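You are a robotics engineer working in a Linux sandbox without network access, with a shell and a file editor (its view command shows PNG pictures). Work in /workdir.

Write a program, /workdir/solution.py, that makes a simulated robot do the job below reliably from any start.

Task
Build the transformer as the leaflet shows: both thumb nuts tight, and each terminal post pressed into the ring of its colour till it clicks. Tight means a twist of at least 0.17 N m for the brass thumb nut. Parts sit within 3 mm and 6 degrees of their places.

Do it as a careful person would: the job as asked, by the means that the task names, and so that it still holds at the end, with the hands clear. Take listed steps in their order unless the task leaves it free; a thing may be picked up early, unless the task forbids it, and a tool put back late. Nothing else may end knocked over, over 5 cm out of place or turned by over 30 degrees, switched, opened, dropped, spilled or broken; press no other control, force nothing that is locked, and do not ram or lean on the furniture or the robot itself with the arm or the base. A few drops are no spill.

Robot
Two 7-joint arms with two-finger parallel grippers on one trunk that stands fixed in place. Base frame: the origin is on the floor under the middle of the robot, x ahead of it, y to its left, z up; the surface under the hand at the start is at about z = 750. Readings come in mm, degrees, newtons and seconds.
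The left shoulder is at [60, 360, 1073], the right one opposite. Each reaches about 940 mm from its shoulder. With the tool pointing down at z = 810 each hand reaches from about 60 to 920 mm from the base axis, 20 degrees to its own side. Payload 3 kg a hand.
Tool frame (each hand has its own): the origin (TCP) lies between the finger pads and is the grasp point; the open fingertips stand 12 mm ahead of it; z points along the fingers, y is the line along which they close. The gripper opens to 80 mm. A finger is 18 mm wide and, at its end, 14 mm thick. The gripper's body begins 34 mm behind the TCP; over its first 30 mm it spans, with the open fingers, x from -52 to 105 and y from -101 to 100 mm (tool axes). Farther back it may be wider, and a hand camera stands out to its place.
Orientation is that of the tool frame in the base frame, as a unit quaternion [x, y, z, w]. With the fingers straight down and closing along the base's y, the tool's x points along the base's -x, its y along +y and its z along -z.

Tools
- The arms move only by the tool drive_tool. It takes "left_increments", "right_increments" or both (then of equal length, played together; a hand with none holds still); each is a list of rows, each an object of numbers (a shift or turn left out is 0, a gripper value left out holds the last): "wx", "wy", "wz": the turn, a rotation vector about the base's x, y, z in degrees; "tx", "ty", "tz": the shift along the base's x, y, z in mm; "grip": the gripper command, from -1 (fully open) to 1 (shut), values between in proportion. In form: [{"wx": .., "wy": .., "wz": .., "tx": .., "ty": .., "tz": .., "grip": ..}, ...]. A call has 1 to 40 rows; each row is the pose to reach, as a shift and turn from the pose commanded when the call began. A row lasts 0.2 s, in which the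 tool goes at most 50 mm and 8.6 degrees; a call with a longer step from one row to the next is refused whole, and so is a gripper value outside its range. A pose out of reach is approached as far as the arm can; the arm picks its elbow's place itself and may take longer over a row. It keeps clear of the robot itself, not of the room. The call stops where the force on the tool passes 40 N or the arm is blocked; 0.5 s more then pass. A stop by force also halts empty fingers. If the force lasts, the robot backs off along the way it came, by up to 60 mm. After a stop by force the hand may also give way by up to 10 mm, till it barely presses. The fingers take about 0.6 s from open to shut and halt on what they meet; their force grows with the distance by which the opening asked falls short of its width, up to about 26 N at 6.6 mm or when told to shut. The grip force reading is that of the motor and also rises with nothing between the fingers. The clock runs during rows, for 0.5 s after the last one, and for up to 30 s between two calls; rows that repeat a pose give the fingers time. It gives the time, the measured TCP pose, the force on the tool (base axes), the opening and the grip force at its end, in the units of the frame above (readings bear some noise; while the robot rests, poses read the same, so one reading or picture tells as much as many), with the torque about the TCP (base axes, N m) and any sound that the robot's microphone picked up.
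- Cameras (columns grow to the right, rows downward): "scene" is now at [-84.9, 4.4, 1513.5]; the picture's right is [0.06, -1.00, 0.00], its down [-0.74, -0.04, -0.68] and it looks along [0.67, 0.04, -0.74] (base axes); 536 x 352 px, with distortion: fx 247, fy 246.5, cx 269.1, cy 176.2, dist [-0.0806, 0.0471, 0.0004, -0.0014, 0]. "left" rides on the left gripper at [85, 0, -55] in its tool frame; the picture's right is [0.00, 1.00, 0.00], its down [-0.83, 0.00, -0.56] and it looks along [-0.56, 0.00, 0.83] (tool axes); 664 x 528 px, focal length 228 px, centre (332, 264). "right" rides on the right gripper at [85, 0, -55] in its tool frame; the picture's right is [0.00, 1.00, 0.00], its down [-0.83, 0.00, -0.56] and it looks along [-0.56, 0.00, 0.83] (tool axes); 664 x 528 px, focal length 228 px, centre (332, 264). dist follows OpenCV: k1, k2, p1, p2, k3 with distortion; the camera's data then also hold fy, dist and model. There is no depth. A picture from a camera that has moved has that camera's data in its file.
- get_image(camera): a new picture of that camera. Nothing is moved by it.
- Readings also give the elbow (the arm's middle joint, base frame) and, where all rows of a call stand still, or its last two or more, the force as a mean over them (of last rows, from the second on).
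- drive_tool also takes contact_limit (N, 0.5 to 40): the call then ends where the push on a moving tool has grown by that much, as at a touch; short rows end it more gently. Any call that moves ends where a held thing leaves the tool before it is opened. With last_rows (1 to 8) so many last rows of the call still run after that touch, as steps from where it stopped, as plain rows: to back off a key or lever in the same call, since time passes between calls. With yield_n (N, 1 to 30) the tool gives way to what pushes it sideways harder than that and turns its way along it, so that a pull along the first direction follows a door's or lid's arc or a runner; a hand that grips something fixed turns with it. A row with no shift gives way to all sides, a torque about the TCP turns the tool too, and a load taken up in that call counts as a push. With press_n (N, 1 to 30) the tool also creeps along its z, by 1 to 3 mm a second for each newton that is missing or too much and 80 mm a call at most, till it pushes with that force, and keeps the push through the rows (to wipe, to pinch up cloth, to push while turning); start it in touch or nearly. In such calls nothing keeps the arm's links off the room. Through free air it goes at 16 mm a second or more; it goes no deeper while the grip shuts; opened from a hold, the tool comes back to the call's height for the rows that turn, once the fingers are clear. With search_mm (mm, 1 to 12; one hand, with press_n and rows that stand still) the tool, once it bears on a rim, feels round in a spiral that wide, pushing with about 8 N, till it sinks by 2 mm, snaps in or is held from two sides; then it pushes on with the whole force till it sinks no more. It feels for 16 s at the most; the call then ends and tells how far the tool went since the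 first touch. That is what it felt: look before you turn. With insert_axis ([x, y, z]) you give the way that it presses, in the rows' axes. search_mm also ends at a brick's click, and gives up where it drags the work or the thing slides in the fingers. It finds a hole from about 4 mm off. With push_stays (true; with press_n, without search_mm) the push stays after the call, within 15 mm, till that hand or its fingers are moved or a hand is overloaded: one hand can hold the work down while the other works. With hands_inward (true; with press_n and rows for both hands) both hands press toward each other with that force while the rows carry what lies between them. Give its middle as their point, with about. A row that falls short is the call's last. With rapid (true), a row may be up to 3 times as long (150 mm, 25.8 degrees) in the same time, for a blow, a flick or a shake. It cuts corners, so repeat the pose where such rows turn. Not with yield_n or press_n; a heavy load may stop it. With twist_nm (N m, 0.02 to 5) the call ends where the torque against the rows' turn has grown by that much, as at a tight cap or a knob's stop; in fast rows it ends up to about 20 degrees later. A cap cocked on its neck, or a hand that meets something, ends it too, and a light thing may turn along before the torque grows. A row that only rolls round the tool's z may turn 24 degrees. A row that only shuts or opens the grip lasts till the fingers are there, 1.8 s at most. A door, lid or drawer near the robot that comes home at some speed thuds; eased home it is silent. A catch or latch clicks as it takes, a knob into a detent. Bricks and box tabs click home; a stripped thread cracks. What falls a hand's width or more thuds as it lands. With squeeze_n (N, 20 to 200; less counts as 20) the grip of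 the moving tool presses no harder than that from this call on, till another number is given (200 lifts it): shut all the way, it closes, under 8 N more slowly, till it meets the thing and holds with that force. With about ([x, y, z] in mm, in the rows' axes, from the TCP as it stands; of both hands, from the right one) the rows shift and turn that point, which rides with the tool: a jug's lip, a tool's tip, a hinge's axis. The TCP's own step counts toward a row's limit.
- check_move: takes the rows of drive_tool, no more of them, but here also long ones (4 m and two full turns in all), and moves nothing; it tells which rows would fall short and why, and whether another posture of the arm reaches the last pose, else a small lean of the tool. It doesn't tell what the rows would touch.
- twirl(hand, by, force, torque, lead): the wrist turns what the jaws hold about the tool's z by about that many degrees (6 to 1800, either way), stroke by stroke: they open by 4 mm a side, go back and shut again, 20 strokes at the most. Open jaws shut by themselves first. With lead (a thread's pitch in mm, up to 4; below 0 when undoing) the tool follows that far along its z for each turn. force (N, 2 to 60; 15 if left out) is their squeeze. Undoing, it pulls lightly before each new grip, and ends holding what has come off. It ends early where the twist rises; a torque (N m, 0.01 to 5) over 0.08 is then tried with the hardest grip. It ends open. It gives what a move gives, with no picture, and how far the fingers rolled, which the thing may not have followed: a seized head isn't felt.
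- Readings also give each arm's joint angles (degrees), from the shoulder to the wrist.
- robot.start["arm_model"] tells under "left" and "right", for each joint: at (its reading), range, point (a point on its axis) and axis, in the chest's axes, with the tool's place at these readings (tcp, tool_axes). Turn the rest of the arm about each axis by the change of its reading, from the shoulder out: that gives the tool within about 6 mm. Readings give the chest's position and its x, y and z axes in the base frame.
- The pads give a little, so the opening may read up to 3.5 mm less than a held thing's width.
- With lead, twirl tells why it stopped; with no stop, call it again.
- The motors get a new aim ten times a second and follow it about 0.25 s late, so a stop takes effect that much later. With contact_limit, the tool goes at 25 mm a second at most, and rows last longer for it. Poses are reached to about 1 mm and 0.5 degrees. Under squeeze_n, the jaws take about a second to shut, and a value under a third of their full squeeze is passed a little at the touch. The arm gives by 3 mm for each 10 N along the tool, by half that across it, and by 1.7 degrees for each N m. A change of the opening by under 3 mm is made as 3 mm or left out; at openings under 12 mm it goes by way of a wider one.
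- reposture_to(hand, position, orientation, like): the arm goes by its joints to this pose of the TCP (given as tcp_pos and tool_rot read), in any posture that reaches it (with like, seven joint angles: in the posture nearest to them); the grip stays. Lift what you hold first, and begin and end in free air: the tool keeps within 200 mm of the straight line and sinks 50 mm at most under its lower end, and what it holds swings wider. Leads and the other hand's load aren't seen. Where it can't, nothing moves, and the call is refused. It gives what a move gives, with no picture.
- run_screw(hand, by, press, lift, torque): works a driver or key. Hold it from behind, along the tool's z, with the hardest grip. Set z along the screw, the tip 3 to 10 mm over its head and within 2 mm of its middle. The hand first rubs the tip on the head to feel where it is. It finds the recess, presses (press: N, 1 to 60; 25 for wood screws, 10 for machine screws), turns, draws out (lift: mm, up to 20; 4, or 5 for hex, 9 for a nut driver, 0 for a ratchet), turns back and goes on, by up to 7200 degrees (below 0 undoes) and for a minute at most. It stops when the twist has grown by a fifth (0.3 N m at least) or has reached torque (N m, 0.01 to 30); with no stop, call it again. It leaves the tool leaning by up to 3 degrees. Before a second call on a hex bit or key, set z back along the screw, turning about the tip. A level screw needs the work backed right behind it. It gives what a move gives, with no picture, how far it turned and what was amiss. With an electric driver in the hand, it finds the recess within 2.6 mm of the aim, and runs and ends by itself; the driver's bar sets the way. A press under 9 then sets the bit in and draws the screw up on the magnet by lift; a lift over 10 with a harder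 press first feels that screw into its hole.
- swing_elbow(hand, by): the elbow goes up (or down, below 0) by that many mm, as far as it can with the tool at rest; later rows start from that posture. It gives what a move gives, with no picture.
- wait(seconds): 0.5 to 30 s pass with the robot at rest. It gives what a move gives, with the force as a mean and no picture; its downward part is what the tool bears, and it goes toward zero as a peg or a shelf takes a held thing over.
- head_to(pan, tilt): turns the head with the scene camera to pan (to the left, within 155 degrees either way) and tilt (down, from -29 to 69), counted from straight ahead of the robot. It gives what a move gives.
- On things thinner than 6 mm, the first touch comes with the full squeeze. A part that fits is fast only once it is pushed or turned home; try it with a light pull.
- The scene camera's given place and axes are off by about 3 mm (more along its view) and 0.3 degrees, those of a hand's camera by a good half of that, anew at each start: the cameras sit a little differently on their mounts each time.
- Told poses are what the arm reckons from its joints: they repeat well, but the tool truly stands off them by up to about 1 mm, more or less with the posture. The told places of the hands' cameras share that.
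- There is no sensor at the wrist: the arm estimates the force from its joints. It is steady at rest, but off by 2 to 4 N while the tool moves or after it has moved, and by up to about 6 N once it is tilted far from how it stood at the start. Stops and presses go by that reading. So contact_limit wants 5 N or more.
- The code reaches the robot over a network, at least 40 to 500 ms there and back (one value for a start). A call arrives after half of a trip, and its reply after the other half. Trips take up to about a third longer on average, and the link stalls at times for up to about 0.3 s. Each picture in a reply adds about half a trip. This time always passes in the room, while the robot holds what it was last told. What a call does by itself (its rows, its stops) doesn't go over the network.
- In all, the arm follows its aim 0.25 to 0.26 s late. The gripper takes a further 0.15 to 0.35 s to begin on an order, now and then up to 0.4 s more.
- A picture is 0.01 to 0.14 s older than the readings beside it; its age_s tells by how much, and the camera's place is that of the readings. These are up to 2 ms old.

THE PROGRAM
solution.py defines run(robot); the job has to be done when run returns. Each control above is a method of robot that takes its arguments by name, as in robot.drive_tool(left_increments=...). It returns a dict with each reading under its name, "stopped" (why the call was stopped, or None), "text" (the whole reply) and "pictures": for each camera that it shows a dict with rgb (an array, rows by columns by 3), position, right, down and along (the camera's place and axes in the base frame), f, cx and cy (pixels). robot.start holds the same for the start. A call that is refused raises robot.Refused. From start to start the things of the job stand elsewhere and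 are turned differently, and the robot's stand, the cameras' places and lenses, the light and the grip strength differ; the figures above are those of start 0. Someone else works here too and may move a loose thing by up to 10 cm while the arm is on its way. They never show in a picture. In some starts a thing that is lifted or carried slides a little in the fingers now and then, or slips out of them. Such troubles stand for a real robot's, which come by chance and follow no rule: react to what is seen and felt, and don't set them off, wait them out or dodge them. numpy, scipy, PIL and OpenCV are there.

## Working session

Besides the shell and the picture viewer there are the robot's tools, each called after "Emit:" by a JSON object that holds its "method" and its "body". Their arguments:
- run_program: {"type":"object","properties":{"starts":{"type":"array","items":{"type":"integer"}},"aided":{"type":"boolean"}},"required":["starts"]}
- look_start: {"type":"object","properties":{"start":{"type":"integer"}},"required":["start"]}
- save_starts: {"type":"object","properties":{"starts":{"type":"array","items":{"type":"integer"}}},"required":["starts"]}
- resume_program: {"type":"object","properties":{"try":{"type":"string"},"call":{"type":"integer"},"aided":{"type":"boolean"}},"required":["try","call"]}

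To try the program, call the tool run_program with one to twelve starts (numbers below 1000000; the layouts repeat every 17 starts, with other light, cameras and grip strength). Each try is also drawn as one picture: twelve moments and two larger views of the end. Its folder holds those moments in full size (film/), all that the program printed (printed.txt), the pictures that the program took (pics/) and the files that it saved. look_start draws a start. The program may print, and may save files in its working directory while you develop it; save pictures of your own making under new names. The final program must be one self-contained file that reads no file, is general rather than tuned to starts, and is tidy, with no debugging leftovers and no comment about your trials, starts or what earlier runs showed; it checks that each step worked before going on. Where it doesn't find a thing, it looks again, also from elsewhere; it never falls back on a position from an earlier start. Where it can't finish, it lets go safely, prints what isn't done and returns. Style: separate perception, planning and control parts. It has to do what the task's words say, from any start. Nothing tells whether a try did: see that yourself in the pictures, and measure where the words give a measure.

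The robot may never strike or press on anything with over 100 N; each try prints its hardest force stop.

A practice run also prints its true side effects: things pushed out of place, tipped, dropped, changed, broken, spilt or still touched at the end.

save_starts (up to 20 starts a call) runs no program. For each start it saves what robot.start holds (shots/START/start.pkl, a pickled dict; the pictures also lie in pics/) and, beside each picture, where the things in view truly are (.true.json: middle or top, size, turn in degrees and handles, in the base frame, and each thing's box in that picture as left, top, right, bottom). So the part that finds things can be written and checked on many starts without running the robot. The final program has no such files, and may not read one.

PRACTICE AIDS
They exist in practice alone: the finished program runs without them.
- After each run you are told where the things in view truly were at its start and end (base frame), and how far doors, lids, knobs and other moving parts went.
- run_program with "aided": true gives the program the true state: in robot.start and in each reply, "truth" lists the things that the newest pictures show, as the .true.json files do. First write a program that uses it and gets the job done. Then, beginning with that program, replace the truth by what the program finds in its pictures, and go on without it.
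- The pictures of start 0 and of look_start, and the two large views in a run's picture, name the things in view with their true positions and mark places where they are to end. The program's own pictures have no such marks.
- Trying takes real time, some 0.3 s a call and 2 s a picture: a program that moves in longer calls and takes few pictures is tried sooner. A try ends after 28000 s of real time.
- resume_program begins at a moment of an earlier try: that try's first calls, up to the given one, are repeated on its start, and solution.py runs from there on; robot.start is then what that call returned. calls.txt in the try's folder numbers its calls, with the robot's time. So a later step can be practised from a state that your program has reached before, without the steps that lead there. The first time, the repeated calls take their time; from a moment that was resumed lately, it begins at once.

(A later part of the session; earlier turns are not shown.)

Emit:
{"method": "run_program", "body": {"starts": [1762,1763,1764,1765,1766,1767,1768,1769,1770,1771]}}

```text
start 1762: the program ran to its end; ended at 1223 s after 478 calls; force stops 0; side effects: none; picture: runs/045_start1762/film.png
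truly, at the start (base frame, mm): transformer core middle [704.0, -123.0, 820.0], turned -102.0 degrees; green spacer middle [653.0, 287.0, 755.0], turned -136.0 degrees; green spacer middle [533.0, 179.0, 755.0], turned 54.0 degrees; bare copper coil middle [568.0, -167.0, 762.0], turned -177.0 degrees; bare copper coil middle [524.0, 58.0, 762.0], turned 27.0 degrees; green spacer middle [634.0, 105.0, 755.0], turned -140.0 degrees; green spacer middle [615.0, 199.0, 755.0], turned 102.0 degrees; taped coil middle [752.0, 191.0, 760.0], turned -170.0 degrees; taped coil middle [770.0, 62.0, 760.0], turned 133.0 degrees; core yoke middle [494.0, -38.0, 758.0], turned 15.0 degrees; porcelain sleeve middle [588.0, -347.0, 757.0], turned -31.0 degrees; porcelain sleeve middle [759.0, -570.0, 757.0], turned 173.0 degrees; terminal board middle [728.0, -380.0, 766.0], turned -90.0 degrees; brass thumb nut middle [797.0, -289.0, 757.0], turned 27.0 degrees; brass thumb nut middle [559.0, -498.0, 757.0], turned -67.0 degrees; green terminal post middle [680.0, -365.0, 757.0], turned 85.0 degrees
truly, at the end (base frame, mm): transformer core middle [704.0, -123.0, 820.0], turned -102.0 degrees; green spacer middle [711.0, -89.0, 817.0], turned -102.0 degrees; green spacer middle [697.0, -157.0, 783.0], turned 168.0 degrees; bare copper coil middle [711.0, -89.0, 800.0], turned 78.0 degrees; bare copper coil middle [697.0, -157.0, 800.0], turned -12.0 degrees; green spacer middle [711.0, -89.0, 783.0], turned 168.0 degrees; green spacer middle [697.0, -157.0, 817.0], turned 168.0 degrees; taped coil middle [711.0, -89.0, 832.0], turned 78.0 degrees; taped coil middle [697.0, -158.0, 832.0], turned -102.0 degrees; core yoke middle [704.0, -123.0, 853.0], turned 78.0 degrees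; porcelain sleeve middle [689.0, -197.0, 868.0], turned -34.0 degrees; terminal board middle [704.0, -124.0, 879.0], turned -102.0 degrees; brass thumb nut middle [719.0, -49.0, 890.0], turned 17.0 degrees; brass thumb nut middle [688.0, -197.0, 890.0], turned 83.0 degrees; green terminal post middle [699.0, -145.0, 888.0], turned -130.0 degrees; black terminal post middle [713.0, -81.0, 888.0], turned -57.0 degrees
The transformer is built: both nuts are tight and all five posts have clicked home.

start 1763: the program ran to its end; ended at 1513 s after 591 calls; force stops 0; side effects: none; picture: runs/045_start1763/film.png
truly, at the start (base frame, mm): transformer core middle [652.0, -147.0, 820.0], turned -82.0 degrees; green spacer middle [446.0, 77.0, 755.0], turned -76.0 degrees; green spacer middle [464.0, 215.0, 755.0], turned 60.0 degrees; bare copper coil middle [532.0, 43.0, 762.0], turned -122.0 degrees; bare copper coil middle [673.0, 271.0, 762.0], turned -169.0 degrees; green spacer middle [791.0, 198.0, 755.0], turned 67.0 degrees; green spacer middle [679.0, 6.0, 755.0], turned 82.0 degrees; taped coil middle [582.0, 261.0, 760.0], turned -78.0 degrees; taped coil middle [624.0, 147.0, 760.0], turned -40.0 degrees; core yoke middle [750.0, -132.0, 758.0], turned -97.0 degrees; porcelain sleeve middle [517.0, -258.0, 757.0], turned 175.0 degrees; porcelain sleeve middle [504.0, -94.0, 757.0], turned 27.0 degrees; terminal board middle [725.0, -378.0, 766.0], turned -87.0 degrees; brass thumb nut middle [797.0, -289.0, 757.0], turned -57.0 degrees; brass thumb nut middle [532.0, -408.0, 757.0], turned -66.0 degrees; green terminal post middle [799.0, -399.0, 757.0], turned -160.0 degrees
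truly, at the end (base frame, mm): transformer core middle [652.0, -147.0, 820.0], turned -83.0 degrees; green spacer middle [657.0, -181.0, 783.0], turned 7.0 degrees; green spacer middle [657.0, -181.0, 817.0], turned 98.0 degrees; bare copper coil middle [657.0, -181.0, 800.0], turned -172.0 degrees; bare copper coil middle [647.0, -112.0, 800.0], turned 98.0 degrees; green spacer middle [648.0, -113.0, 783.0], turned 8.0 degrees; green spacer middle [648.0, -113.0, 817.0], turned 98.0 degrees; taped coil middle [657.0, -181.0, 832.0], turned -172.0 degrees; taped coil middle [648.0, -113.0, 832.0], turned -172.0 degrees; core yoke middle [652.0, -147.0, 853.0], turned 98.0 degrees; porcelain sleeve middle [663.0, -222.0, 868.0], turned -118.0 degrees; porcelain sleeve middle [643.0, -72.0, 868.0], turned -70.0 degrees; terminal board middle [653.0, -147.0, 879.0], turned -83.0 degrees; brass thumb nut middle [643.0, -71.0, 890.0], turned -107.0 degrees; brass thumb nut middle [662.0, -222.0, 890.0], turned 55.0 degrees; green terminal post middle [656.0, -169.0, 888.0], turned -62.0 degrees
The transformer is built: both nuts are tight and all five posts have clicked home.

start 1764: the program ran to its end; ended at 1398 s after 623 calls; force stops 0; side effects: none; picture: runs/045_start1764/film.png
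truly, at the start (base frame, mm): transformer core middle [689.0, 19.0, 820.0], turned -93.0 degrees; green spacer middle [534.0, 13.0, 755.0], turned -176.0 degrees; green spacer middle [812.0, 288.0, 755.0], turned -111.0 degrees; bare copper coil middle [626.0, 222.0, 762.0], turned -97.0 degrees; bare copper coil middle [811.0, 425.0, 762.0], turned 164.0 degrees; green spacer middle [590.0, 109.0, 755.0], turned -14.0 degrees; green spacer middle [793.0, 189.0, 755.0], turned 90.0 degrees; taped coil middle [660.0, 394.0, 760.0], turned 85.0 degrees; taped coil middle [510.0, 189.0, 760.0], turned 84.0 degrees; core yoke middle [789.0, 9.0, 758.0], turned -87.0 degrees; porcelain sleeve middle [606.0, -17.0, 757.0], turned -177.0 degrees; porcelain sleeve middle [837.0, -194.0, 757.0], turned -72.0 degrees; terminal board middle [760.0, -206.0, 766.0], turned -89.0 degrees; brass thumb nut middle [548.0, -128.0, 757.0], turned 165.0 degrees; brass thumb nut middle [482.0, -82.0, 757.0], turned 93.0 degrees; green terminal post middle [647.0, 155.0, 757.0], turned 169.0 degrees
truly, at the end (base frame, mm): transformer core middle [688.0, 19.0, 820.0], turned -94.0 degrees; green spacer middle [687.0, -15.0, 817.0], turned -94.0 degrees; green spacer middle [690.0, 54.0, 783.0], turned 177.0 degrees; bare copper coil middle [687.0, -16.0, 800.0], turned -4.0 degrees; bare copper coil middle [691.0, 54.0, 800.0], turned 176.0 degrees; green spacer middle [687.0, -16.0, 783.0], turned 86.0 degrees; green spacer middle [691.0, 54.0, 817.0], turned -4.0 degrees; taped coil middle [691.0, 54.0, 832.0], turned -3.0 degrees; taped coil middle [687.0, -15.0, 832.0], turned -4.0 degrees; core yoke middle [689.0, 19.0, 853.0], turned -94.0 degrees; porcelain sleeve middle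 [684.0, -56.0, 868.0], turned -1.0 degrees; terminal board middle [689.0, 20.0, 879.0], turned -94.0 degrees; brass thumb nut middle [693.0, 95.0, 890.0], turned -119.0 degrees; brass thumb nut middle [684.0, -57.0, 890.0], turned 129.0 degrees; green terminal post middle [688.0, -2.0, 888.0], turned -62.0 degrees; black terminal post middle [692.0, 64.0, 888.0], turned 73.0 degrees
The transformer is built: both nuts are tight and all five posts have clicked home.

start 1765: the program ran to its end; ended at 1272 s after 557 calls; force stops 0; side effects: none; picture: runs/045_start1765/film.png
truly, at the start (base frame, mm): transformer core middle [533.0, 55.0, 820.0], turned -138.0 degrees; green spacer middle [727.0, -27.0, 755.0], turned 136.0 degrees; green spacer middle [716.0, 175.0, 755.0], turned 84.0 degrees; bare copper coil middle [688.0, 96.0, 762.0], turned 46.0 degrees; bare copper coil middle [460.0, 274.0, 762.0], turned 33.0 degrees; green spacer middle [569.0, 423.0, 755.0], turned 39.0 degrees; green spacer middle [826.0, 216.0, 755.0], turned 25.0 degrees; taped coil middle [618.0, 253.0, 760.0], turned 70.0 degrees; taped coil middle [783.0, 315.0, 760.0], turned -99.0 degrees; core yoke middle [809.0, 41.0, 758.0], turned -94.0 degrees; porcelain sleeve middle [687.0, -95.0, 757.0], turned 72.0 degrees; porcelain sleeve middle [606.0, -358.0, 757.0], turned 110.0 degrees; terminal board middle [814.0, -245.0, 766.0], turned -89.0 degrees; brass thumb nut middle [746.0, -382.0, 757.0], turned 10.0 degrees; brass thumb nut middle [419.0, -315.0, 757.0], turned 57.0 degrees; green terminal post middle [560.0, -147.0, 757.0], turned 3.0 degrees
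truly, at the end (base frame, mm): transformer core middle [533.0, 55.0, 820.0], turned -138.0 degrees; green spacer middle [507.0, 32.0, 783.0], turned 132.0 degrees; bare copper coil middle [559.0, 79.0, 800.0], turned -49.0 degrees; bare copper coil middle [507.0, 32.0, 800.0], turned -138.0 degrees; green spacer middle [559.0, 78.0, 817.0], turned -139.0 degrees; green spacer middle [507.0, 32.0, 817.0], turned 42.0 degrees; taped coil middle [507.0, 32.0, 832.0], turned -138.0 degrees; taped coil middle [559.0, 78.0, 832.0], turned 132.0 degrees; core yoke middle [533.0, 55.0, 853.0], turned -138.0 degrees; terminal board middle [533.0, 54.0, 879.0], turned -138.0 degrees; brass thumb nut middle [590.0, 106.0, 890.0], turned 102.0 degrees; brass thumb nut middle [476.0, 5.0, 890.0], turned -5.0 degrees; green terminal post middle [516.0, 40.0, 888.0], turned -92.0 degrees; black terminal post middle [566.0, 84.0, 888.0], turned 27.0 degrees; blue terminal post middle [500.0, 25.0, 888.0], turned -139.0 degrees; red terminal post middle [549.0, 69.0, 888.0], turned -139.0 degrees
The transformer is built: both nuts are tight and all five posts have clicked home.

start 1766: the program ran to its end; ended at 1433 s after 505 calls; force stops 0; side effects: none; picture: runs/045_start1766/film.png
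truly, at the start (base frame, mm): transformer core middle [648.0, -130.0, 820.0], turned -90.0 degrees; green spacer middle [483.0, -268.0, 755.0], turned 73.0 degrees; green spacer middle [786.0, 140.0, 755.0], turned 153.0 degrees; bare copper coil middle [561.0, 20.0, 762.0], turned -104.0 degrees; bare copper coil middle [680.0, 260.0, 762.0], turned 60.0 degrees; green spacer middle [479.0, 95.0, 755.0], turned 39.0 degrees; green spacer middle [767.0, 55.0, 755.0], turned 81.0 degrees; taped coil middle [694.0, 25.0, 760.0], turned -1.0 degrees; taped coil middle [686.0, 109.0, 760.0], turned 176.0 degrees; core yoke middle [763.0, -122.0, 758.0], turned -93.0 degrees; porcelain sleeve middle [519.0, -355.0, 757.0], turned -140.0 degrees; porcelain sleeve middle [586.0, -535.0, 757.0], turned 74.0 degrees; terminal board middle [734.0, -380.0, 766.0], turned -101.0 degrees; brass thumb nut middle [543.0, -550.0, 757.0], turned 102.0 degrees; brass thumb nut middle [771.0, -252.0, 757.0], turned 81.0 degrees; green terminal post middle [530.0, -114.0, 757.0], turned -159.0 degrees
truly, at the end (base frame, mm): transformer core middle [648.0, -130.0, 820.0], turned -90.0 degrees; green spacer middle [648.0, -165.0, 817.0], turned 90.0 degrees; green spacer middle [649.0, -95.0, 783.0], turned 180.0 degrees; bare copper coil middle [648.0, -165.0, 800.0], turned -90.0 degrees; bare copper coil middle [649.0, -95.0, 800.0], turned 0.0 degrees; green spacer middle [648.0, -165.0, 783.0], turned 90.0 degrees; green spacer middle [649.0, -95.0, 817.0], turned 0.0 degrees; taped coil middle [648.0, -165.0, 832.0], turned -1.0 degrees; taped coil middle [649.0, -95.0, 832.0], turned 90.0 degrees; core yoke middle [648.0, -130.0, 853.0], turned -91.0 degrees; porcelain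 sleeve middle [647.0, -206.0, 868.0], turned -81.0 degrees; porcelain sleeve middle [649.0, -54.0, 868.0], turned 105.0 degrees; terminal board middle [648.0, -130.0, 879.0], turned -91.0 degrees; brass thumb nut middle [648.0, -206.0, 890.0], turned 159.0 degrees; brass thumb nut middle [649.0, -54.0, 890.0], turned 5.0 degrees; green terminal post middle [648.0, -152.0, 888.0], turned -59.0 degrees
The transformer is built: both nuts are tight and all five posts have clicked home.

start 1767: the program ran to its end; ended at 1562 s after 588 calls; force stops 1, the hardest at 40 N; side effects: none; picture: runs/045_start1767/film.png
truly, at the start (base frame, mm): transformer core middle [698.0, -30.0, 820.0], turned -90.0 degrees; green spacer middle [546.0, -155.0, 755.0], turned 61.0 degrees; green spacer middle [744.0, 232.0, 755.0], turned -39.0 degrees; bare copper coil middle [650.0, 377.0, 762.0], turned 67.0 degrees; bare copper coil middle [811.0, 313.0, 762.0], turned 107.0 degrees; green spacer middle [487.0, 345.0, 755.0], turned -17.0 degrees; green spacer middle [784.0, 115.0, 755.0], turned -36.0 degrees; taped coil middle [505.0, 157.0, 760.0], turned -65.0 degrees; taped coil middle [628.0, 177.0, 760.0], turned 148.0 degrees; core yoke middle [537.0, 16.0, 758.0], turned 153.0 degrees; porcelain sleeve middle [542.0, -446.0, 757.0], turned 2.0 degrees; porcelain sleeve middle [638.0, -319.0, 757.0], turned 78.0 degrees; terminal board middle [768.0, -277.0, 766.0], turned -88.0 degrees; brass thumb nut middle [621.0, -253.0, 757.0], turned 135.0 degrees; brass thumb nut middle [636.0, -188.0, 757.0], turned 155.0 degrees; green terminal post middle [597.0, -73.0, 757.0], turned -102.0 degrees
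truly, at the end (base frame, mm): transformer core middle [694.0, 75.0, 820.0], turned -91.0 degrees; green spacer middle [694.0, 41.0, 783.0], turned 88.0 degrees; green spacer middle [695.0, 111.0, 783.0], turned -91.0 degrees; bare copper coil middle [694.0, 41.0, 800.0], turned 89.0 degrees; bare copper coil middle [695.0, 111.0, 800.0], turned -1.0 degrees; green spacer middle [694.0, 40.0, 817.0], turned 89.0 degrees; green spacer middle [695.0, 111.0, 817.0], turned -1.0 degrees; taped coil middle [694.0, 40.0, 832.0], turned -1.0 degrees; taped coil middle [695.0, 111.0, 832.0], turned -1.0 degrees; core yoke middle [695.0, 75.0, 853.0], turned 89.0 degrees; porcelain sleeve middle [693.0, -1.0, 868.0], turned 73.0 degrees; terminal board middle [695.0, 75.0, 879.0], turned -91.0 degrees; brass thumb nut middle [693.0, -1.0, 890.0], turned -102.0 degrees; brass thumb nut middle [696.0, 151.0, 890.0], turned 26.0 degrees; green terminal post middle [694.0, 53.0, 888.0], turned -47.0 degrees; black terminal post middle [696.0, 119.0, 888.0], turned -59.0 degrees
The transformer is built: both nuts are tight and all five posts have clicked home.

start 1768: the program ran to its end; ended at 1465 s after 602 calls; force stops 0; side effects: none; picture: runs/045_start1768/film.png
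truly, at the start (base frame, mm): transformer core middle [648.0, 70.0, 820.0], turned -90.0 degrees; green spacer middle [519.0, 54.0, 755.0], turned 163.0 degrees; green spacer middle [604.0, 451.0, 755.0], turned 80.0 degrees; bare copper coil middle [440.0, 293.0, 762.0], turned -12.0 degrees; bare copper coil middle [561.0, 286.0, 762.0], turned -32.0 degrees; green spacer middle [703.0, 446.0, 755.0], turned 32.0 degrees; green spacer middle [552.0, 155.0, 755.0], turned 72.0 degrees; taped coil middle [468.0, 374.0, 760.0], turned -138.0 degrees; taped coil middle [465.0, 172.0, 760.0], turned -140.0 degrees; core yoke middle [765.0, 194.0, 758.0], turned 93.0 degrees; porcelain sleeve middle [585.0, -148.0, 757.0], turned 4.0 degrees; porcelain sleeve middle [531.0, -223.0, 757.0], turned -112.0 degrees; terminal board middle [708.0, -162.0, 766.0], turned -91.0 degrees; brass thumb nut middle [425.0, -211.0, 757.0], turned -24.0 degrees; brass thumb nut middle [782.0, -71.0, 757.0], turned -67.0 degrees; green terminal post middle [737.0, 36.0, 757.0], turned -92.0 degrees
truly, at the end (base frame, mm): transformer core middle [648.0, 70.0, 820.0], turned -90.0 degrees; green spacer middle [649.0, 104.0, 817.0], turned 90.0 degrees; green spacer middle [648.0, 36.0, 817.0], turned -90.0 degrees; bare copper coil middle [647.0, 35.0, 800.0], turned 90.0 degrees; bare copper coil middle [649.0, 104.0, 800.0], turned 180.0 degrees; green spacer middle [649.0, 105.0, 783.0], turned -91.0 degrees; green spacer middle [648.0, 35.0, 783.0], turned -180.0 degrees; taped coil middle [649.0, 35.0, 832.0], turned 90.0 degrees; taped coil middle [649.0, 104.0, 832.0], turned 180.0 degrees; core yoke middle [649.0, 71.0, 853.0], turned 90.0 degrees; porcelain sleeve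 middle [648.0, -5.0, 868.0], turned -37.0 degrees; terminal board middle [649.0, 70.0, 879.0], turned -90.0 degrees; brass thumb nut middle [648.0, 146.0, 890.0], turned 64.0 degrees; brass thumb nut middle [648.0, -6.0, 890.0], turned -61.0 degrees; green terminal post middle [649.0, 48.0, 888.0], turned -75.0 degrees; black terminal post middle [649.0, 114.0, 888.0], turned 70.0 degrees
The transformer is built: both nuts are tight and all five posts have clicked home.

start 1769: the program ran to its end; ended at 1379 s after 600 calls; force stops 0; side effects: none; picture: runs/045_start1769/film.png
truly, at the start (base frame, mm): transformer core middle [748.0, 70.0, 820.0], turned -90.0 degrees; green spacer middle [673.0, 417.0, 755.0], turned -36.0 degrees; green spacer middle [549.0, 48.0, 755.0], turned 120.0 degrees; bare copper coil middle [586.0, 259.0, 762.0], turned -7.0 degrees; bare copper coil middle [818.0, 443.0, 762.0], turned -159.0 degrees; green spacer middle [734.0, 286.0, 755.0], turned -163.0 degrees; green spacer middle [839.0, 304.0, 755.0], turned -150.0 degrees; taped coil middle [625.0, 140.0, 760.0], turned 7.0 degrees; taped coil middle [648.0, 333.0, 760.0], turned 174.0 degrees; core yoke middle [851.0, 122.0, 758.0], turned 107.0 degrees; porcelain sleeve middle [631.0, -143.0, 757.0], turned 164.0 degrees; porcelain sleeve middle [851.0, -38.0, 757.0], turned -67.0 degrees; terminal board middle [814.0, -189.0, 766.0], turned -88.0 degrees; brass thumb nut middle [651.0, -234.0, 757.0], turned -20.0 degrees; brass thumb nut middle [687.0, -94.0, 757.0], turned -38.0 degrees; green terminal post middle [922.0, -173.0, 757.0], turned -91.0 degrees
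truly, at the end (base frame, mm): transformer core middle [748.0, 70.0, 820.0], turned -90.0 degrees; green spacer middle [748.0, 105.0, 817.0], turned -90.0 degrees; green spacer middle [748.0, 36.0, 783.0], turned -180.0 degrees; bare copper coil middle [748.0, 36.0, 800.0], turned 90.0 degrees; bare copper coil middle [748.0, 106.0, 800.0], turned 90.0 degrees; green spacer middle [747.0, 106.0, 783.0], turned 90.0 degrees; green spacer middle [747.0, 36.0, 817.0], turned -90.0 degrees; taped coil middle [747.0, 106.0, 832.0], turned -90.0 degrees; taped coil middle [747.0, 36.0, 832.0], turned -90.0 degrees; core yoke middle [748.0, 71.0, 853.0], turned 89.0 degrees; porcelain sleeve middle [748.0, -5.0, 868.0], turned 6.0 degrees; terminal board middle [748.0, 70.0, 879.0], turned -90.0 degrees; brass thumb nut middle [748.0, -6.0, 890.0], turned -169.0 degrees; brass thumb nut middle [748.0, 146.0, 890.0], turned 41.0 degrees; green terminal post middle [748.0, 48.0, 888.0], turned 136.0 degrees; black terminal post middle [748.0, 114.0, 888.0], turned 53.0 degrees
The transformer is built: both nuts are tight and all five posts have clicked home.

start 1770: the program ran to its end; ended at 1556 s after 677 calls; force stops 0; side effects: none; picture: runs/045_start1770/film.png
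truly, at the start (base frame, mm): transformer core middle [645.0, 17.0, 820.0], turned -97.0 degrees; green spacer middle [523.0, 65.0, 755.0], turned -45.0 degrees; green spacer middle [464.0, 261.0, 755.0], turned -53.0 degrees; bare copper coil middle [640.0, 342.0, 762.0], turned 124.0 degrees; bare copper coil middle [882.0, 284.0, 762.0], turned 31.0 degrees; green spacer middle [671.0, 426.0, 755.0], turned 68.0 degrees; green spacer middle [705.0, 191.0, 755.0], turned -73.0 degrees; taped coil middle [532.0, 367.0, 760.0], turned 128.0 degrees; taped coil middle [529.0, 161.0, 760.0], turned 56.0 degrees; core yoke middle [752.0, 30.0, 758.0], turned -89.0 degrees; porcelain sleeve middle [604.0, 179.0, 757.0], turned 94.0 degrees; porcelain sleeve middle [465.0, -43.0, 757.0], turned -96.0 degrees; terminal board middle [728.0, -230.0, 766.0], turned -90.0 degrees; brass thumb nut middle [794.0, -350.0, 757.0], turned 99.0 degrees; brass thumb nut middle [484.0, -238.0, 757.0], turned -104.0 degrees; green terminal post middle [743.0, -94.0, 757.0], turned -170.0 degrees
truly, at the end (base frame, mm): transformer core middle [645.0, 17.0, 820.0], turned -98.0 degrees; green spacer middle [641.0, -18.0, 783.0], turned -98.0 degrees; green spacer middle [650.0, 51.0, 817.0], turned -7.0 degrees; bare copper coil middle [650.0, 51.0, 800.0], turned 172.0 degrees; bare copper coil middle [641.0, -18.0, 800.0], turned -98.0 degrees; green spacer middle [650.0, 50.0, 783.0], turned 83.0 degrees; green spacer middle [641.0, -18.0, 817.0], turned 82.0 degrees; taped coil middle [641.0, -18.0, 832.0], turned -97.0 degrees; taped coil middle [650.0, 51.0, 832.0], turned -7.0 degrees; core yoke middle [646.0, 17.0, 853.0], turned -97.0 degrees; porcelain sleeve middle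 [636.0, -58.0, 868.0], turned -163.0 degrees; terminal board middle [646.0, 17.0, 879.0], turned -98.0 degrees; brass thumb nut middle [655.0, 92.0, 890.0], turned 176.0 degrees; brass thumb nut middle [635.0, -59.0, 890.0], turned -145.0 degrees; green terminal post middle [643.0, -5.0, 888.0], turned -57.0 degrees; black terminal post middle [652.0, 61.0, 888.0], turned 65.0 degrees
The transformer is built: both nuts are tight and all five posts have clicked home.

start 1771: the program ran to its end; ended at 1699 s after 657 calls; force stops 0; side effects: none; picture: runs/045_start1771/film.png
truly, at the start (base frame, mm): transformer core middle [744.0, -94.0, 820.0], turned -88.0 degrees; green spacer middle [574.0, 54.0, 755.0], turned -169.0 degrees; green spacer middle [678.0, 274.0, 755.0], turned 94.0 degrees; bare copper coil middle [818.0, 317.0, 762.0], turned 106.0 degrees; bare copper coil middle [742.0, 84.0, 762.0], turned -135.0 degrees; green spacer middle [492.0, 68.0, 755.0], turned -173.0 degrees; green spacer middle [882.0, 111.0, 755.0], turned -177.0 degrees; taped coil middle [890.0, 202.0, 760.0], turned -67.0 degrees; taped coil middle [726.0, 180.0, 760.0], turned 138.0 degrees; core yoke middle [867.0, -68.0, 758.0], turned -107.0 degrees; porcelain sleeve middle [658.0, -325.0, 757.0], turned 94.0 degrees; porcelain sleeve middle [628.0, -69.0, 757.0], turned 0.0 degrees; terminal board middle [864.0, -338.0, 766.0], turned -87.0 degrees; brass thumb nut middle [864.0, -198.0, 757.0], turned 24.0 degrees; brass thumb nut middle [665.0, -424.0, 757.0], turned 36.0 degrees; green terminal post middle [541.0, -149.0, 757.0], turned 168.0 degrees
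truly, at the end (base frame, mm): transformer core middle [743.0, -94.0, 820.0], turned -87.0 degrees; green spacer middle [742.0, -59.0, 783.0], turned 93.0 degrees; green spacer middle [742.0, -59.0, 817.0], turned -177.0 degrees; bare copper coil middle [745.0, -129.0, 800.0], turned 3.0 degrees; bare copper coil middle [742.0, -59.0, 800.0], turned 92.0 degrees; green spacer middle [745.0, -129.0, 783.0], turned -88.0 degrees; green spacer middle [745.0, -129.0, 817.0], turned -88.0 degrees; taped coil middle [745.0, -129.0, 832.0], turned 3.0 degrees; taped coil middle [742.0, -60.0, 832.0], turned 93.0 degrees; core yoke middle [744.0, -95.0, 853.0], turned 92.0 degrees; porcelain sleeve middle [747.0, -170.0, 868.0], turned 97.0 degrees; terminal board middle [743.0, -94.0, 879.0], turned -87.0 degrees; brass thumb nut middle [747.0, -170.0, 890.0], turned 172.0 degrees; brass thumb nut middle [740.0, -18.0, 890.0], turned -132.0 degrees; green terminal post middle [744.0, -116.0, 888.0], turned -101.0 degrees; black terminal post middle [741.0, -50.0, 888.0], turned 94.0 degrees
The transformer is built: both nuts are tight and all five posts have clicked home.
```

```bash
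cd /workdir; for s in 1762 1763 1764 1765 1766 1767 1768 1769 1770 1771; do echo "== $s"; ./ev 045_start$s | grep -v -E "^SURVEY *missing \[\]|resists|follow rack" | cut -c1-170 | head -8; done; grep -B8 -A3 "40 N" runs/045_start1767/log.txt | cut -c1-200
```

```text
== 1762
== 1763
 #208 t414 l 16r [664.2 34.7 902. ] F [ 0.8 -0.1 1.3] op 0.0 J 8 49 15 74 27 79 50 STOP stopped in row 13 (left hand): the held thing left the tool
TROUBLE the left arm was stopped: stopped in row 13 (left hand): the held thing left the tool; the commanded pose is now the measured one
 follow yoke 117 True q0.77 [666. -9. 750.] 131.8 rest0 TILTED19
 #238 t476 r 18r [536.4 -12.8 802.7] F [-0.3 0.6 -0.1] op 0.0 J 38 32 -2 118 2 30 -87 STOP stopped in row 11 (right hand): the held thing left the tool
TROUBLE the right arm was stopped: stopped in row 11 (right hand): the held thing left the tool; the commanded pose is now the measured one
== 1764
TROUBLE the right arm has no clear way
TROUBLE the right arm has no clear way
== 1765
 #266 t406 r 22r [ 745. -337.9 810.6] F [ 0.5 -1.2 0.3] op 0.0 J 19 46 -20 94 21 44 57 STOP stopped in row 5 (right hand): the held thing left the tool
TROUBLE the right arm was stopped: stopped in row 5 (right hand): the held thing left the tool; the commanded pose is now the measured one
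 #418 t1041 r 23r [ 590.7 -361.2 795.3] F [1.7 0.3 0.9] op 0.0 J -39 33 36 128 -39 30 -16 STOP stopped in row 10 (right hand): the held thing left the tool
TROUBLE the right arm was stopped: stopped in row 10 (right hand): the held thing left the tool; the commanded pose is now the measured one
 #474 t1128 l 31r [517.6 222.2 829. ] F [-1.8 0.3 -1.1] op 0.0 J 23 38 -15 104 25 89 9 STOP stopped in row 4 (left hand): the held thing left the tool
TROUBLE the left arm was stopped: stopped in row 4 (left hand): the held thing left the tool; the commanded pose is now the measured one
== 1766
== 1767
 follow copper coil 64 False q0.84 [ 464.5 -100.3 750. ] 59.9 rest0
 #536 t1449 l 23r [695.8 77.1 889.3] F [0. 1.6 0.8] op 47.1 J 0 41 29 91 -23 53 -54 STOP stopped in row 18 (left hand): the force on the tool passed its limit at 40 N (th
TROUBLE the board would not slide: stopped in row 18 (left hand): the force on the tool passed its limit at 40 N (the readings are from after the stop); the commanded pos
== 1768
== 1769
 follow red post 50 False q0.81 [ 658.4 -322.7 750. ] -100.2 rest0
 #507 t1196 r 27r [621.3 26.4 885. ] F [ 1.1 0.2 -0.4] op 0.0 J 44 39 -18 92 42 61 60 STOP stopped in row 12 (right hand): the held thing left the tool heard: thud
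TROUBLE the right arm was stopped: stopped in row 12 (right hand): the held thing left the tool; the commanded pose is now the measured one
 follow green post 50 True q0.74 [ 704.4 -169.8 750. ] 135.5 rest1
 follow green post 50 True q0.81 [ 704.9 -168.9 750. ] 135.5 rest1
== 1770
 #35 t63 l 19r [615.7 90.5 914.5] F [-0.8 0. -1.5] op 0.0 J 15 23 12 112 -7 46 -47 STOP stopped in row 16 (left hand): the held thing left the tool heard: thud
TROUBLE the left arm was stopped: stopped in row 16 (left hand): the held thing left the tool; the commanded pose is now the measured one
 #188 t331 l 29r [626.1 113.2 858.1] F [ 0.2 -1.1 -2.1] op 18.6 J 43 29 -22 117 54 35 80 STOP stopped in row 5 (left hand): the held thing left the tool
TROUBLE the left arm was stopped: stopped in row 5 (left hand): the held thing left the tool; the commanded pose is now the measured one
 follow spacer 62 True q0.85 [622.1 112.8 750. ] 6.9 rest0 TILTED13
TROUBLE the nut does not find its rod
== 1771
 core True q0.95 [698.6 -29.6 750. ] -89.8
  #531 t1438 l 2r  [698.1 -30.2 918.4] F [ 0.9  0.2 -0.5] op 61.6 J 12 49 29 72 -24 64 -47 
  #532 t1440 l 6r {'contact_limit': 14.0} [697.6 -30.2 888.3] F [ 0.9 -1.4 -0.5] op 61.6 J 12 51 28 73 -25 61 -46 
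  #533 t1441 l 1r  [698.4 -30.1 894.8] F [ 1.1 -0.8 -0.6] op 61.6 J 12 51 28 73 -25 62 -47 
  #534 t1442 l 2r {'contact_limit': 14.0} [698.7 -29.6 888.7] F [ 0.2 -0.1  0.5] op 61.6 J 12 52 28 73 -25 61 -47 
 settled err [0.1 0.  0.2] off [0.7 0.4 0.1]
DRAG to [699.  134.2 875. ] -89.9
  #535 t1444 l 1r  [698.6 -29.6 888.8] F [-0.9  0.6  0.2] op 47.1 J 12 52 28 73 -25 62 -47 
  #536 t1449 l 23r  [695.8  77.1 889.3] F [0.  1.6 0.8] op 47.1 J 0 41 29 91 -23 53 -54 STOP stopped in row 18 (left hand): the force on the tool passed its limit at 40 N (the readings are from after 
  #537 t1450 l 1r  [696.   75.8 889.2] F [ 0.5 -1.  -0.2] op 61.9 J 0 42 29 91 -23 53 -54 
  #538 t1452 l 4r  [696.1  75.7 944.3] F [ 0.7 -0.3 -1.8] op 61.9 J -1 37 31 90 -20 59 -55 
  #539 image left
 core True q0.96 [695.8  76.3 750. ] -90.4
TROUBLE the board would not slide: stopped in row 18 (left hand): the force on the tool passed its limit at 40 N (the readings are from after the stop); the commanded pose is now the measured one
CLEAR [696.1  75.7 944.3]
  #540 t1454 l 1r  [696.1  74.6 944.1] F [ 1.1  0.  -1.2] op 61.9 J 0 37 31 90 -20 59 -55 
  #541 t1455 l 1r  [696.1  74.6 944.1] F [ 1.1  0.  -1.2] op 61.9 J 0 37 31 90 -20 59 -55 
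```

```bash
cd /workdir && grep -B9 -A14 "does not find its rod" runs/045_start1770/log.txt | cut -c1-330 | sed -E 's/ J [-0-9 ]+/ /; s/stopped in row 2 \(....?t hand\)//' | cut -c1-210; python3 cp.py 045_start1767 530 539
```

```text
  #384 t816 l 1r  [636.  -57.8 920.6] F [-0.7  0.  -1.7] op 23.9 
  #385 t818 l 3r {'contact_limit': 14.0} [636.  -58.  907.7] F [-0.9  0.9 -0.2] op 23.9 
  #386 t819 l 1r  [636.4 -57.9 914.2] F [ 1.1  0.9 -1.7] op 23.9 
  #387 t820 l 2r {'contact_limit': 14.0} [637. -58. 909.] F [-1.  -0.4 -1.6] op 23.9 
 settled err [0.4 0.  0.7] off [ 0.4 -0.   0.4]
  #388 t822 l 6r {'contact_limit': 14.0} [636.  -57.9 903.9] F [-6.7  2.8  7. ] op 23.9 
  #389 t826 l 2r {'press_n': 8, 'search_mm': 2} [636.  -57.9 903.9] F [-0.7 -0.2 -0.4] op 23.9 STOP : it sank and bears again, or is held from two sides the left tool went since the first touch: [0.0, 0.0, 0.0]
 height 140.6 (seat 133.0 entry 141.0)
  #390 t829 l 13r  [636.7 -58.3 909.4] F [-1.1 -0.5 -1.5] op 23.6 
TROUBLE the nut does not find its rod
CLEAR [636.7 -58.3 909.4]
  #391 t830 l 1r  [636.7 -58.3 909.3] F [-1.1 -0.5 -1.5] op 23.6 
  #392 t832 l 6r  [636.9 -58.2 964.4] F [ 0.9  0.8 -0.8] op 23.6 
DOWN [ 515. -125.  750.] 75.0
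  #394 t838 l 22r  [ 514.9 -125.2  795.2] F [-0.6  0.  -2.3] op 23.6 
  #395 t840 l 6r {'contact_limit': 14.0} [ 515.3 -125.5  767.4] F [-0.7  1.4  5.6] op 23.6 
  #396 t842 l 1r  [ 515.3 -125.5  767.3] F [0.5 0.1 0.8] op 38.8 
  #397 t844 l 4r  [ 515.3 -125.7  820.3] F [-0.3  1.2 -0.8] op 38.8 
  #398 image left
 follow nut 43 True q0.86 [ 515.7 -124.1  750. ] 75.2 rest0
  #400 t851 l 31r  [ 470.6  520.2 1069.6] F [-0.4  0.9 -0.7] op 38.8 
  #402 t857 r 23r  [576.2 -93.4 959.7] F [-0.2  0.9 -0.4] op 79.4 
  #403 image right
 block
```

View /workdir/runs/045_start1767/film.png

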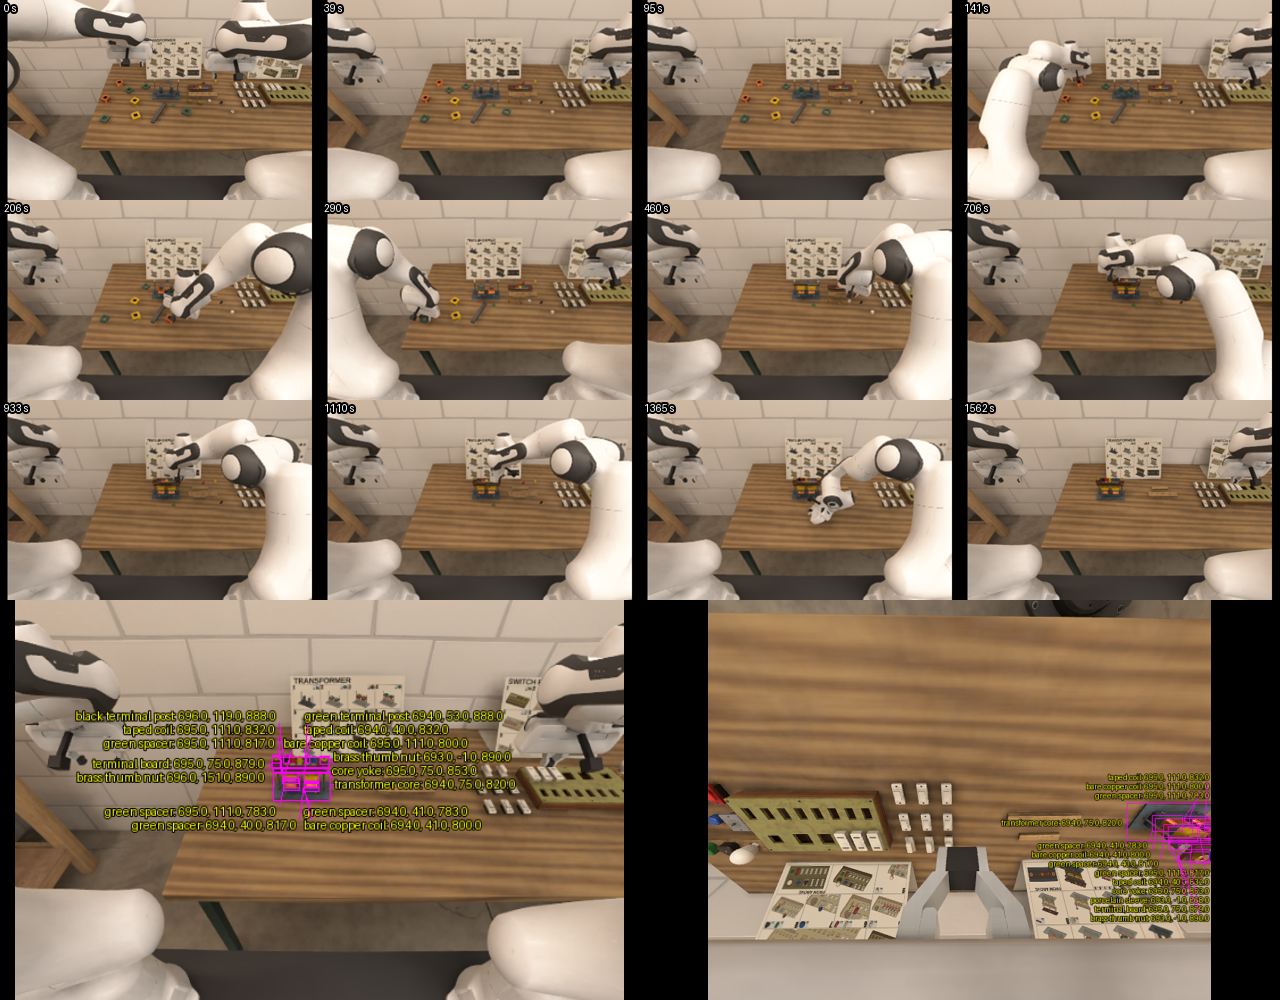

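```bash
cd /workdir && ls && cat build.sh && wc -l src/* && OMP_NUM_THREADS=1 python lint.py; diff -rq src src_044
```

```text
a.txt
b.txt
bench.pkl
bench.py
build.sh
common.py
cp.py
dev.py
devlib.py
e1.py
e2.py
ed.py
ev
exp.py
lg
lint.py
load.py
mp.py
nuts.pkl
over.pkl
pics
resume.py
rs.py
runs
sb.py
sb_a.pkl
sb_b.pkl
sb_base.pkl
shots
solution.py
src
src_015
src_018
src_025
src_027
src_029
src_030
src_035
src_040
src_044
start0
stress.py
t1.py
t10.py
t11.py
t12.py
t13.py
t2.py
t20.py
t21.py
t22.py
t23.py
t24.py
t25.py
t26.py
t27.py
t28.py
t29.py
t3.py
t30.py
t31.py
t32.py
t33.py
t34.py
t35.py
t36.py
t37.py
t38.py
t39.py
t39b.py
t4.py
t40.py
t41.py
t42.py
t43.py
t44.py
t45.py
t46.py
t47.py
t48.py
t49.py
t5.py
t50.py
t51.py
t52.py
t53.py
t54.py
t55.py
t56.py
t57.py
t58.py
t59.py
t6.py
t60.py
t61.py
t62.py
t63.py
t64.py
t65.py
t66.py
t67.py
t68.py
t69.py
t7.py
t70.py
t71.py
t72.py
t73.py
t74.py
t75.py
t76.py
t77.py
t78.py
t8.py
t80.py
t81.py
t82.py
t9.py
tab.py
v.png
v2.png
v3.png
x1.py
x2.py
x3.py
x4.py
x5.py
x6.py
x7.py
xcommon.py
xs.py
#!/bin/bash
# build.sh [extra files]: concatenate sources into solution.py
cd /workdir; cat src/*.py "$@" > solution.py; python3 -c "
import re
s=open('/workdir/solution.py').read().rstrip()+'\n'; open('/workdir/solution.py','w').write(s); compile(s,'solution.py','exec')"
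    17 src/0_head.py
    90 src/a_geom.py
   214 src/b_view.py
   103 src/c_shape.py
   122 src/d_kit.py
    88 src/e_fit.py
   232 src/f_find.py
   217 src/fz_world.py
   178 src/g_body.py
   426 src/h_plan.py
   173 src/m_arm.py
   325 src/n_hand.py
   229 src/o_build.py
  2414 total
undefined set()
unused names set()
unused attrs set()
foreign attrs ['Refused', 'T', 'accumulate', 'all', 'any', 'append', 'argmax', 'as_euler', 'as_matrix', 'as_quat', 'as_rotvec', 'astype', 'check_move', 'drive_tool', 'fromkeys', 'get', 'get_image', 'group', 'insert', 'inv', 'items', 'join', 'max', 'mean', 'min', 'query', 'ravel', 'reposture_to', 'reshape', 'solve', 'start', 'sum', 'swing_elbow', 'tolist', 'values']
long lines 0 lines 2414
```

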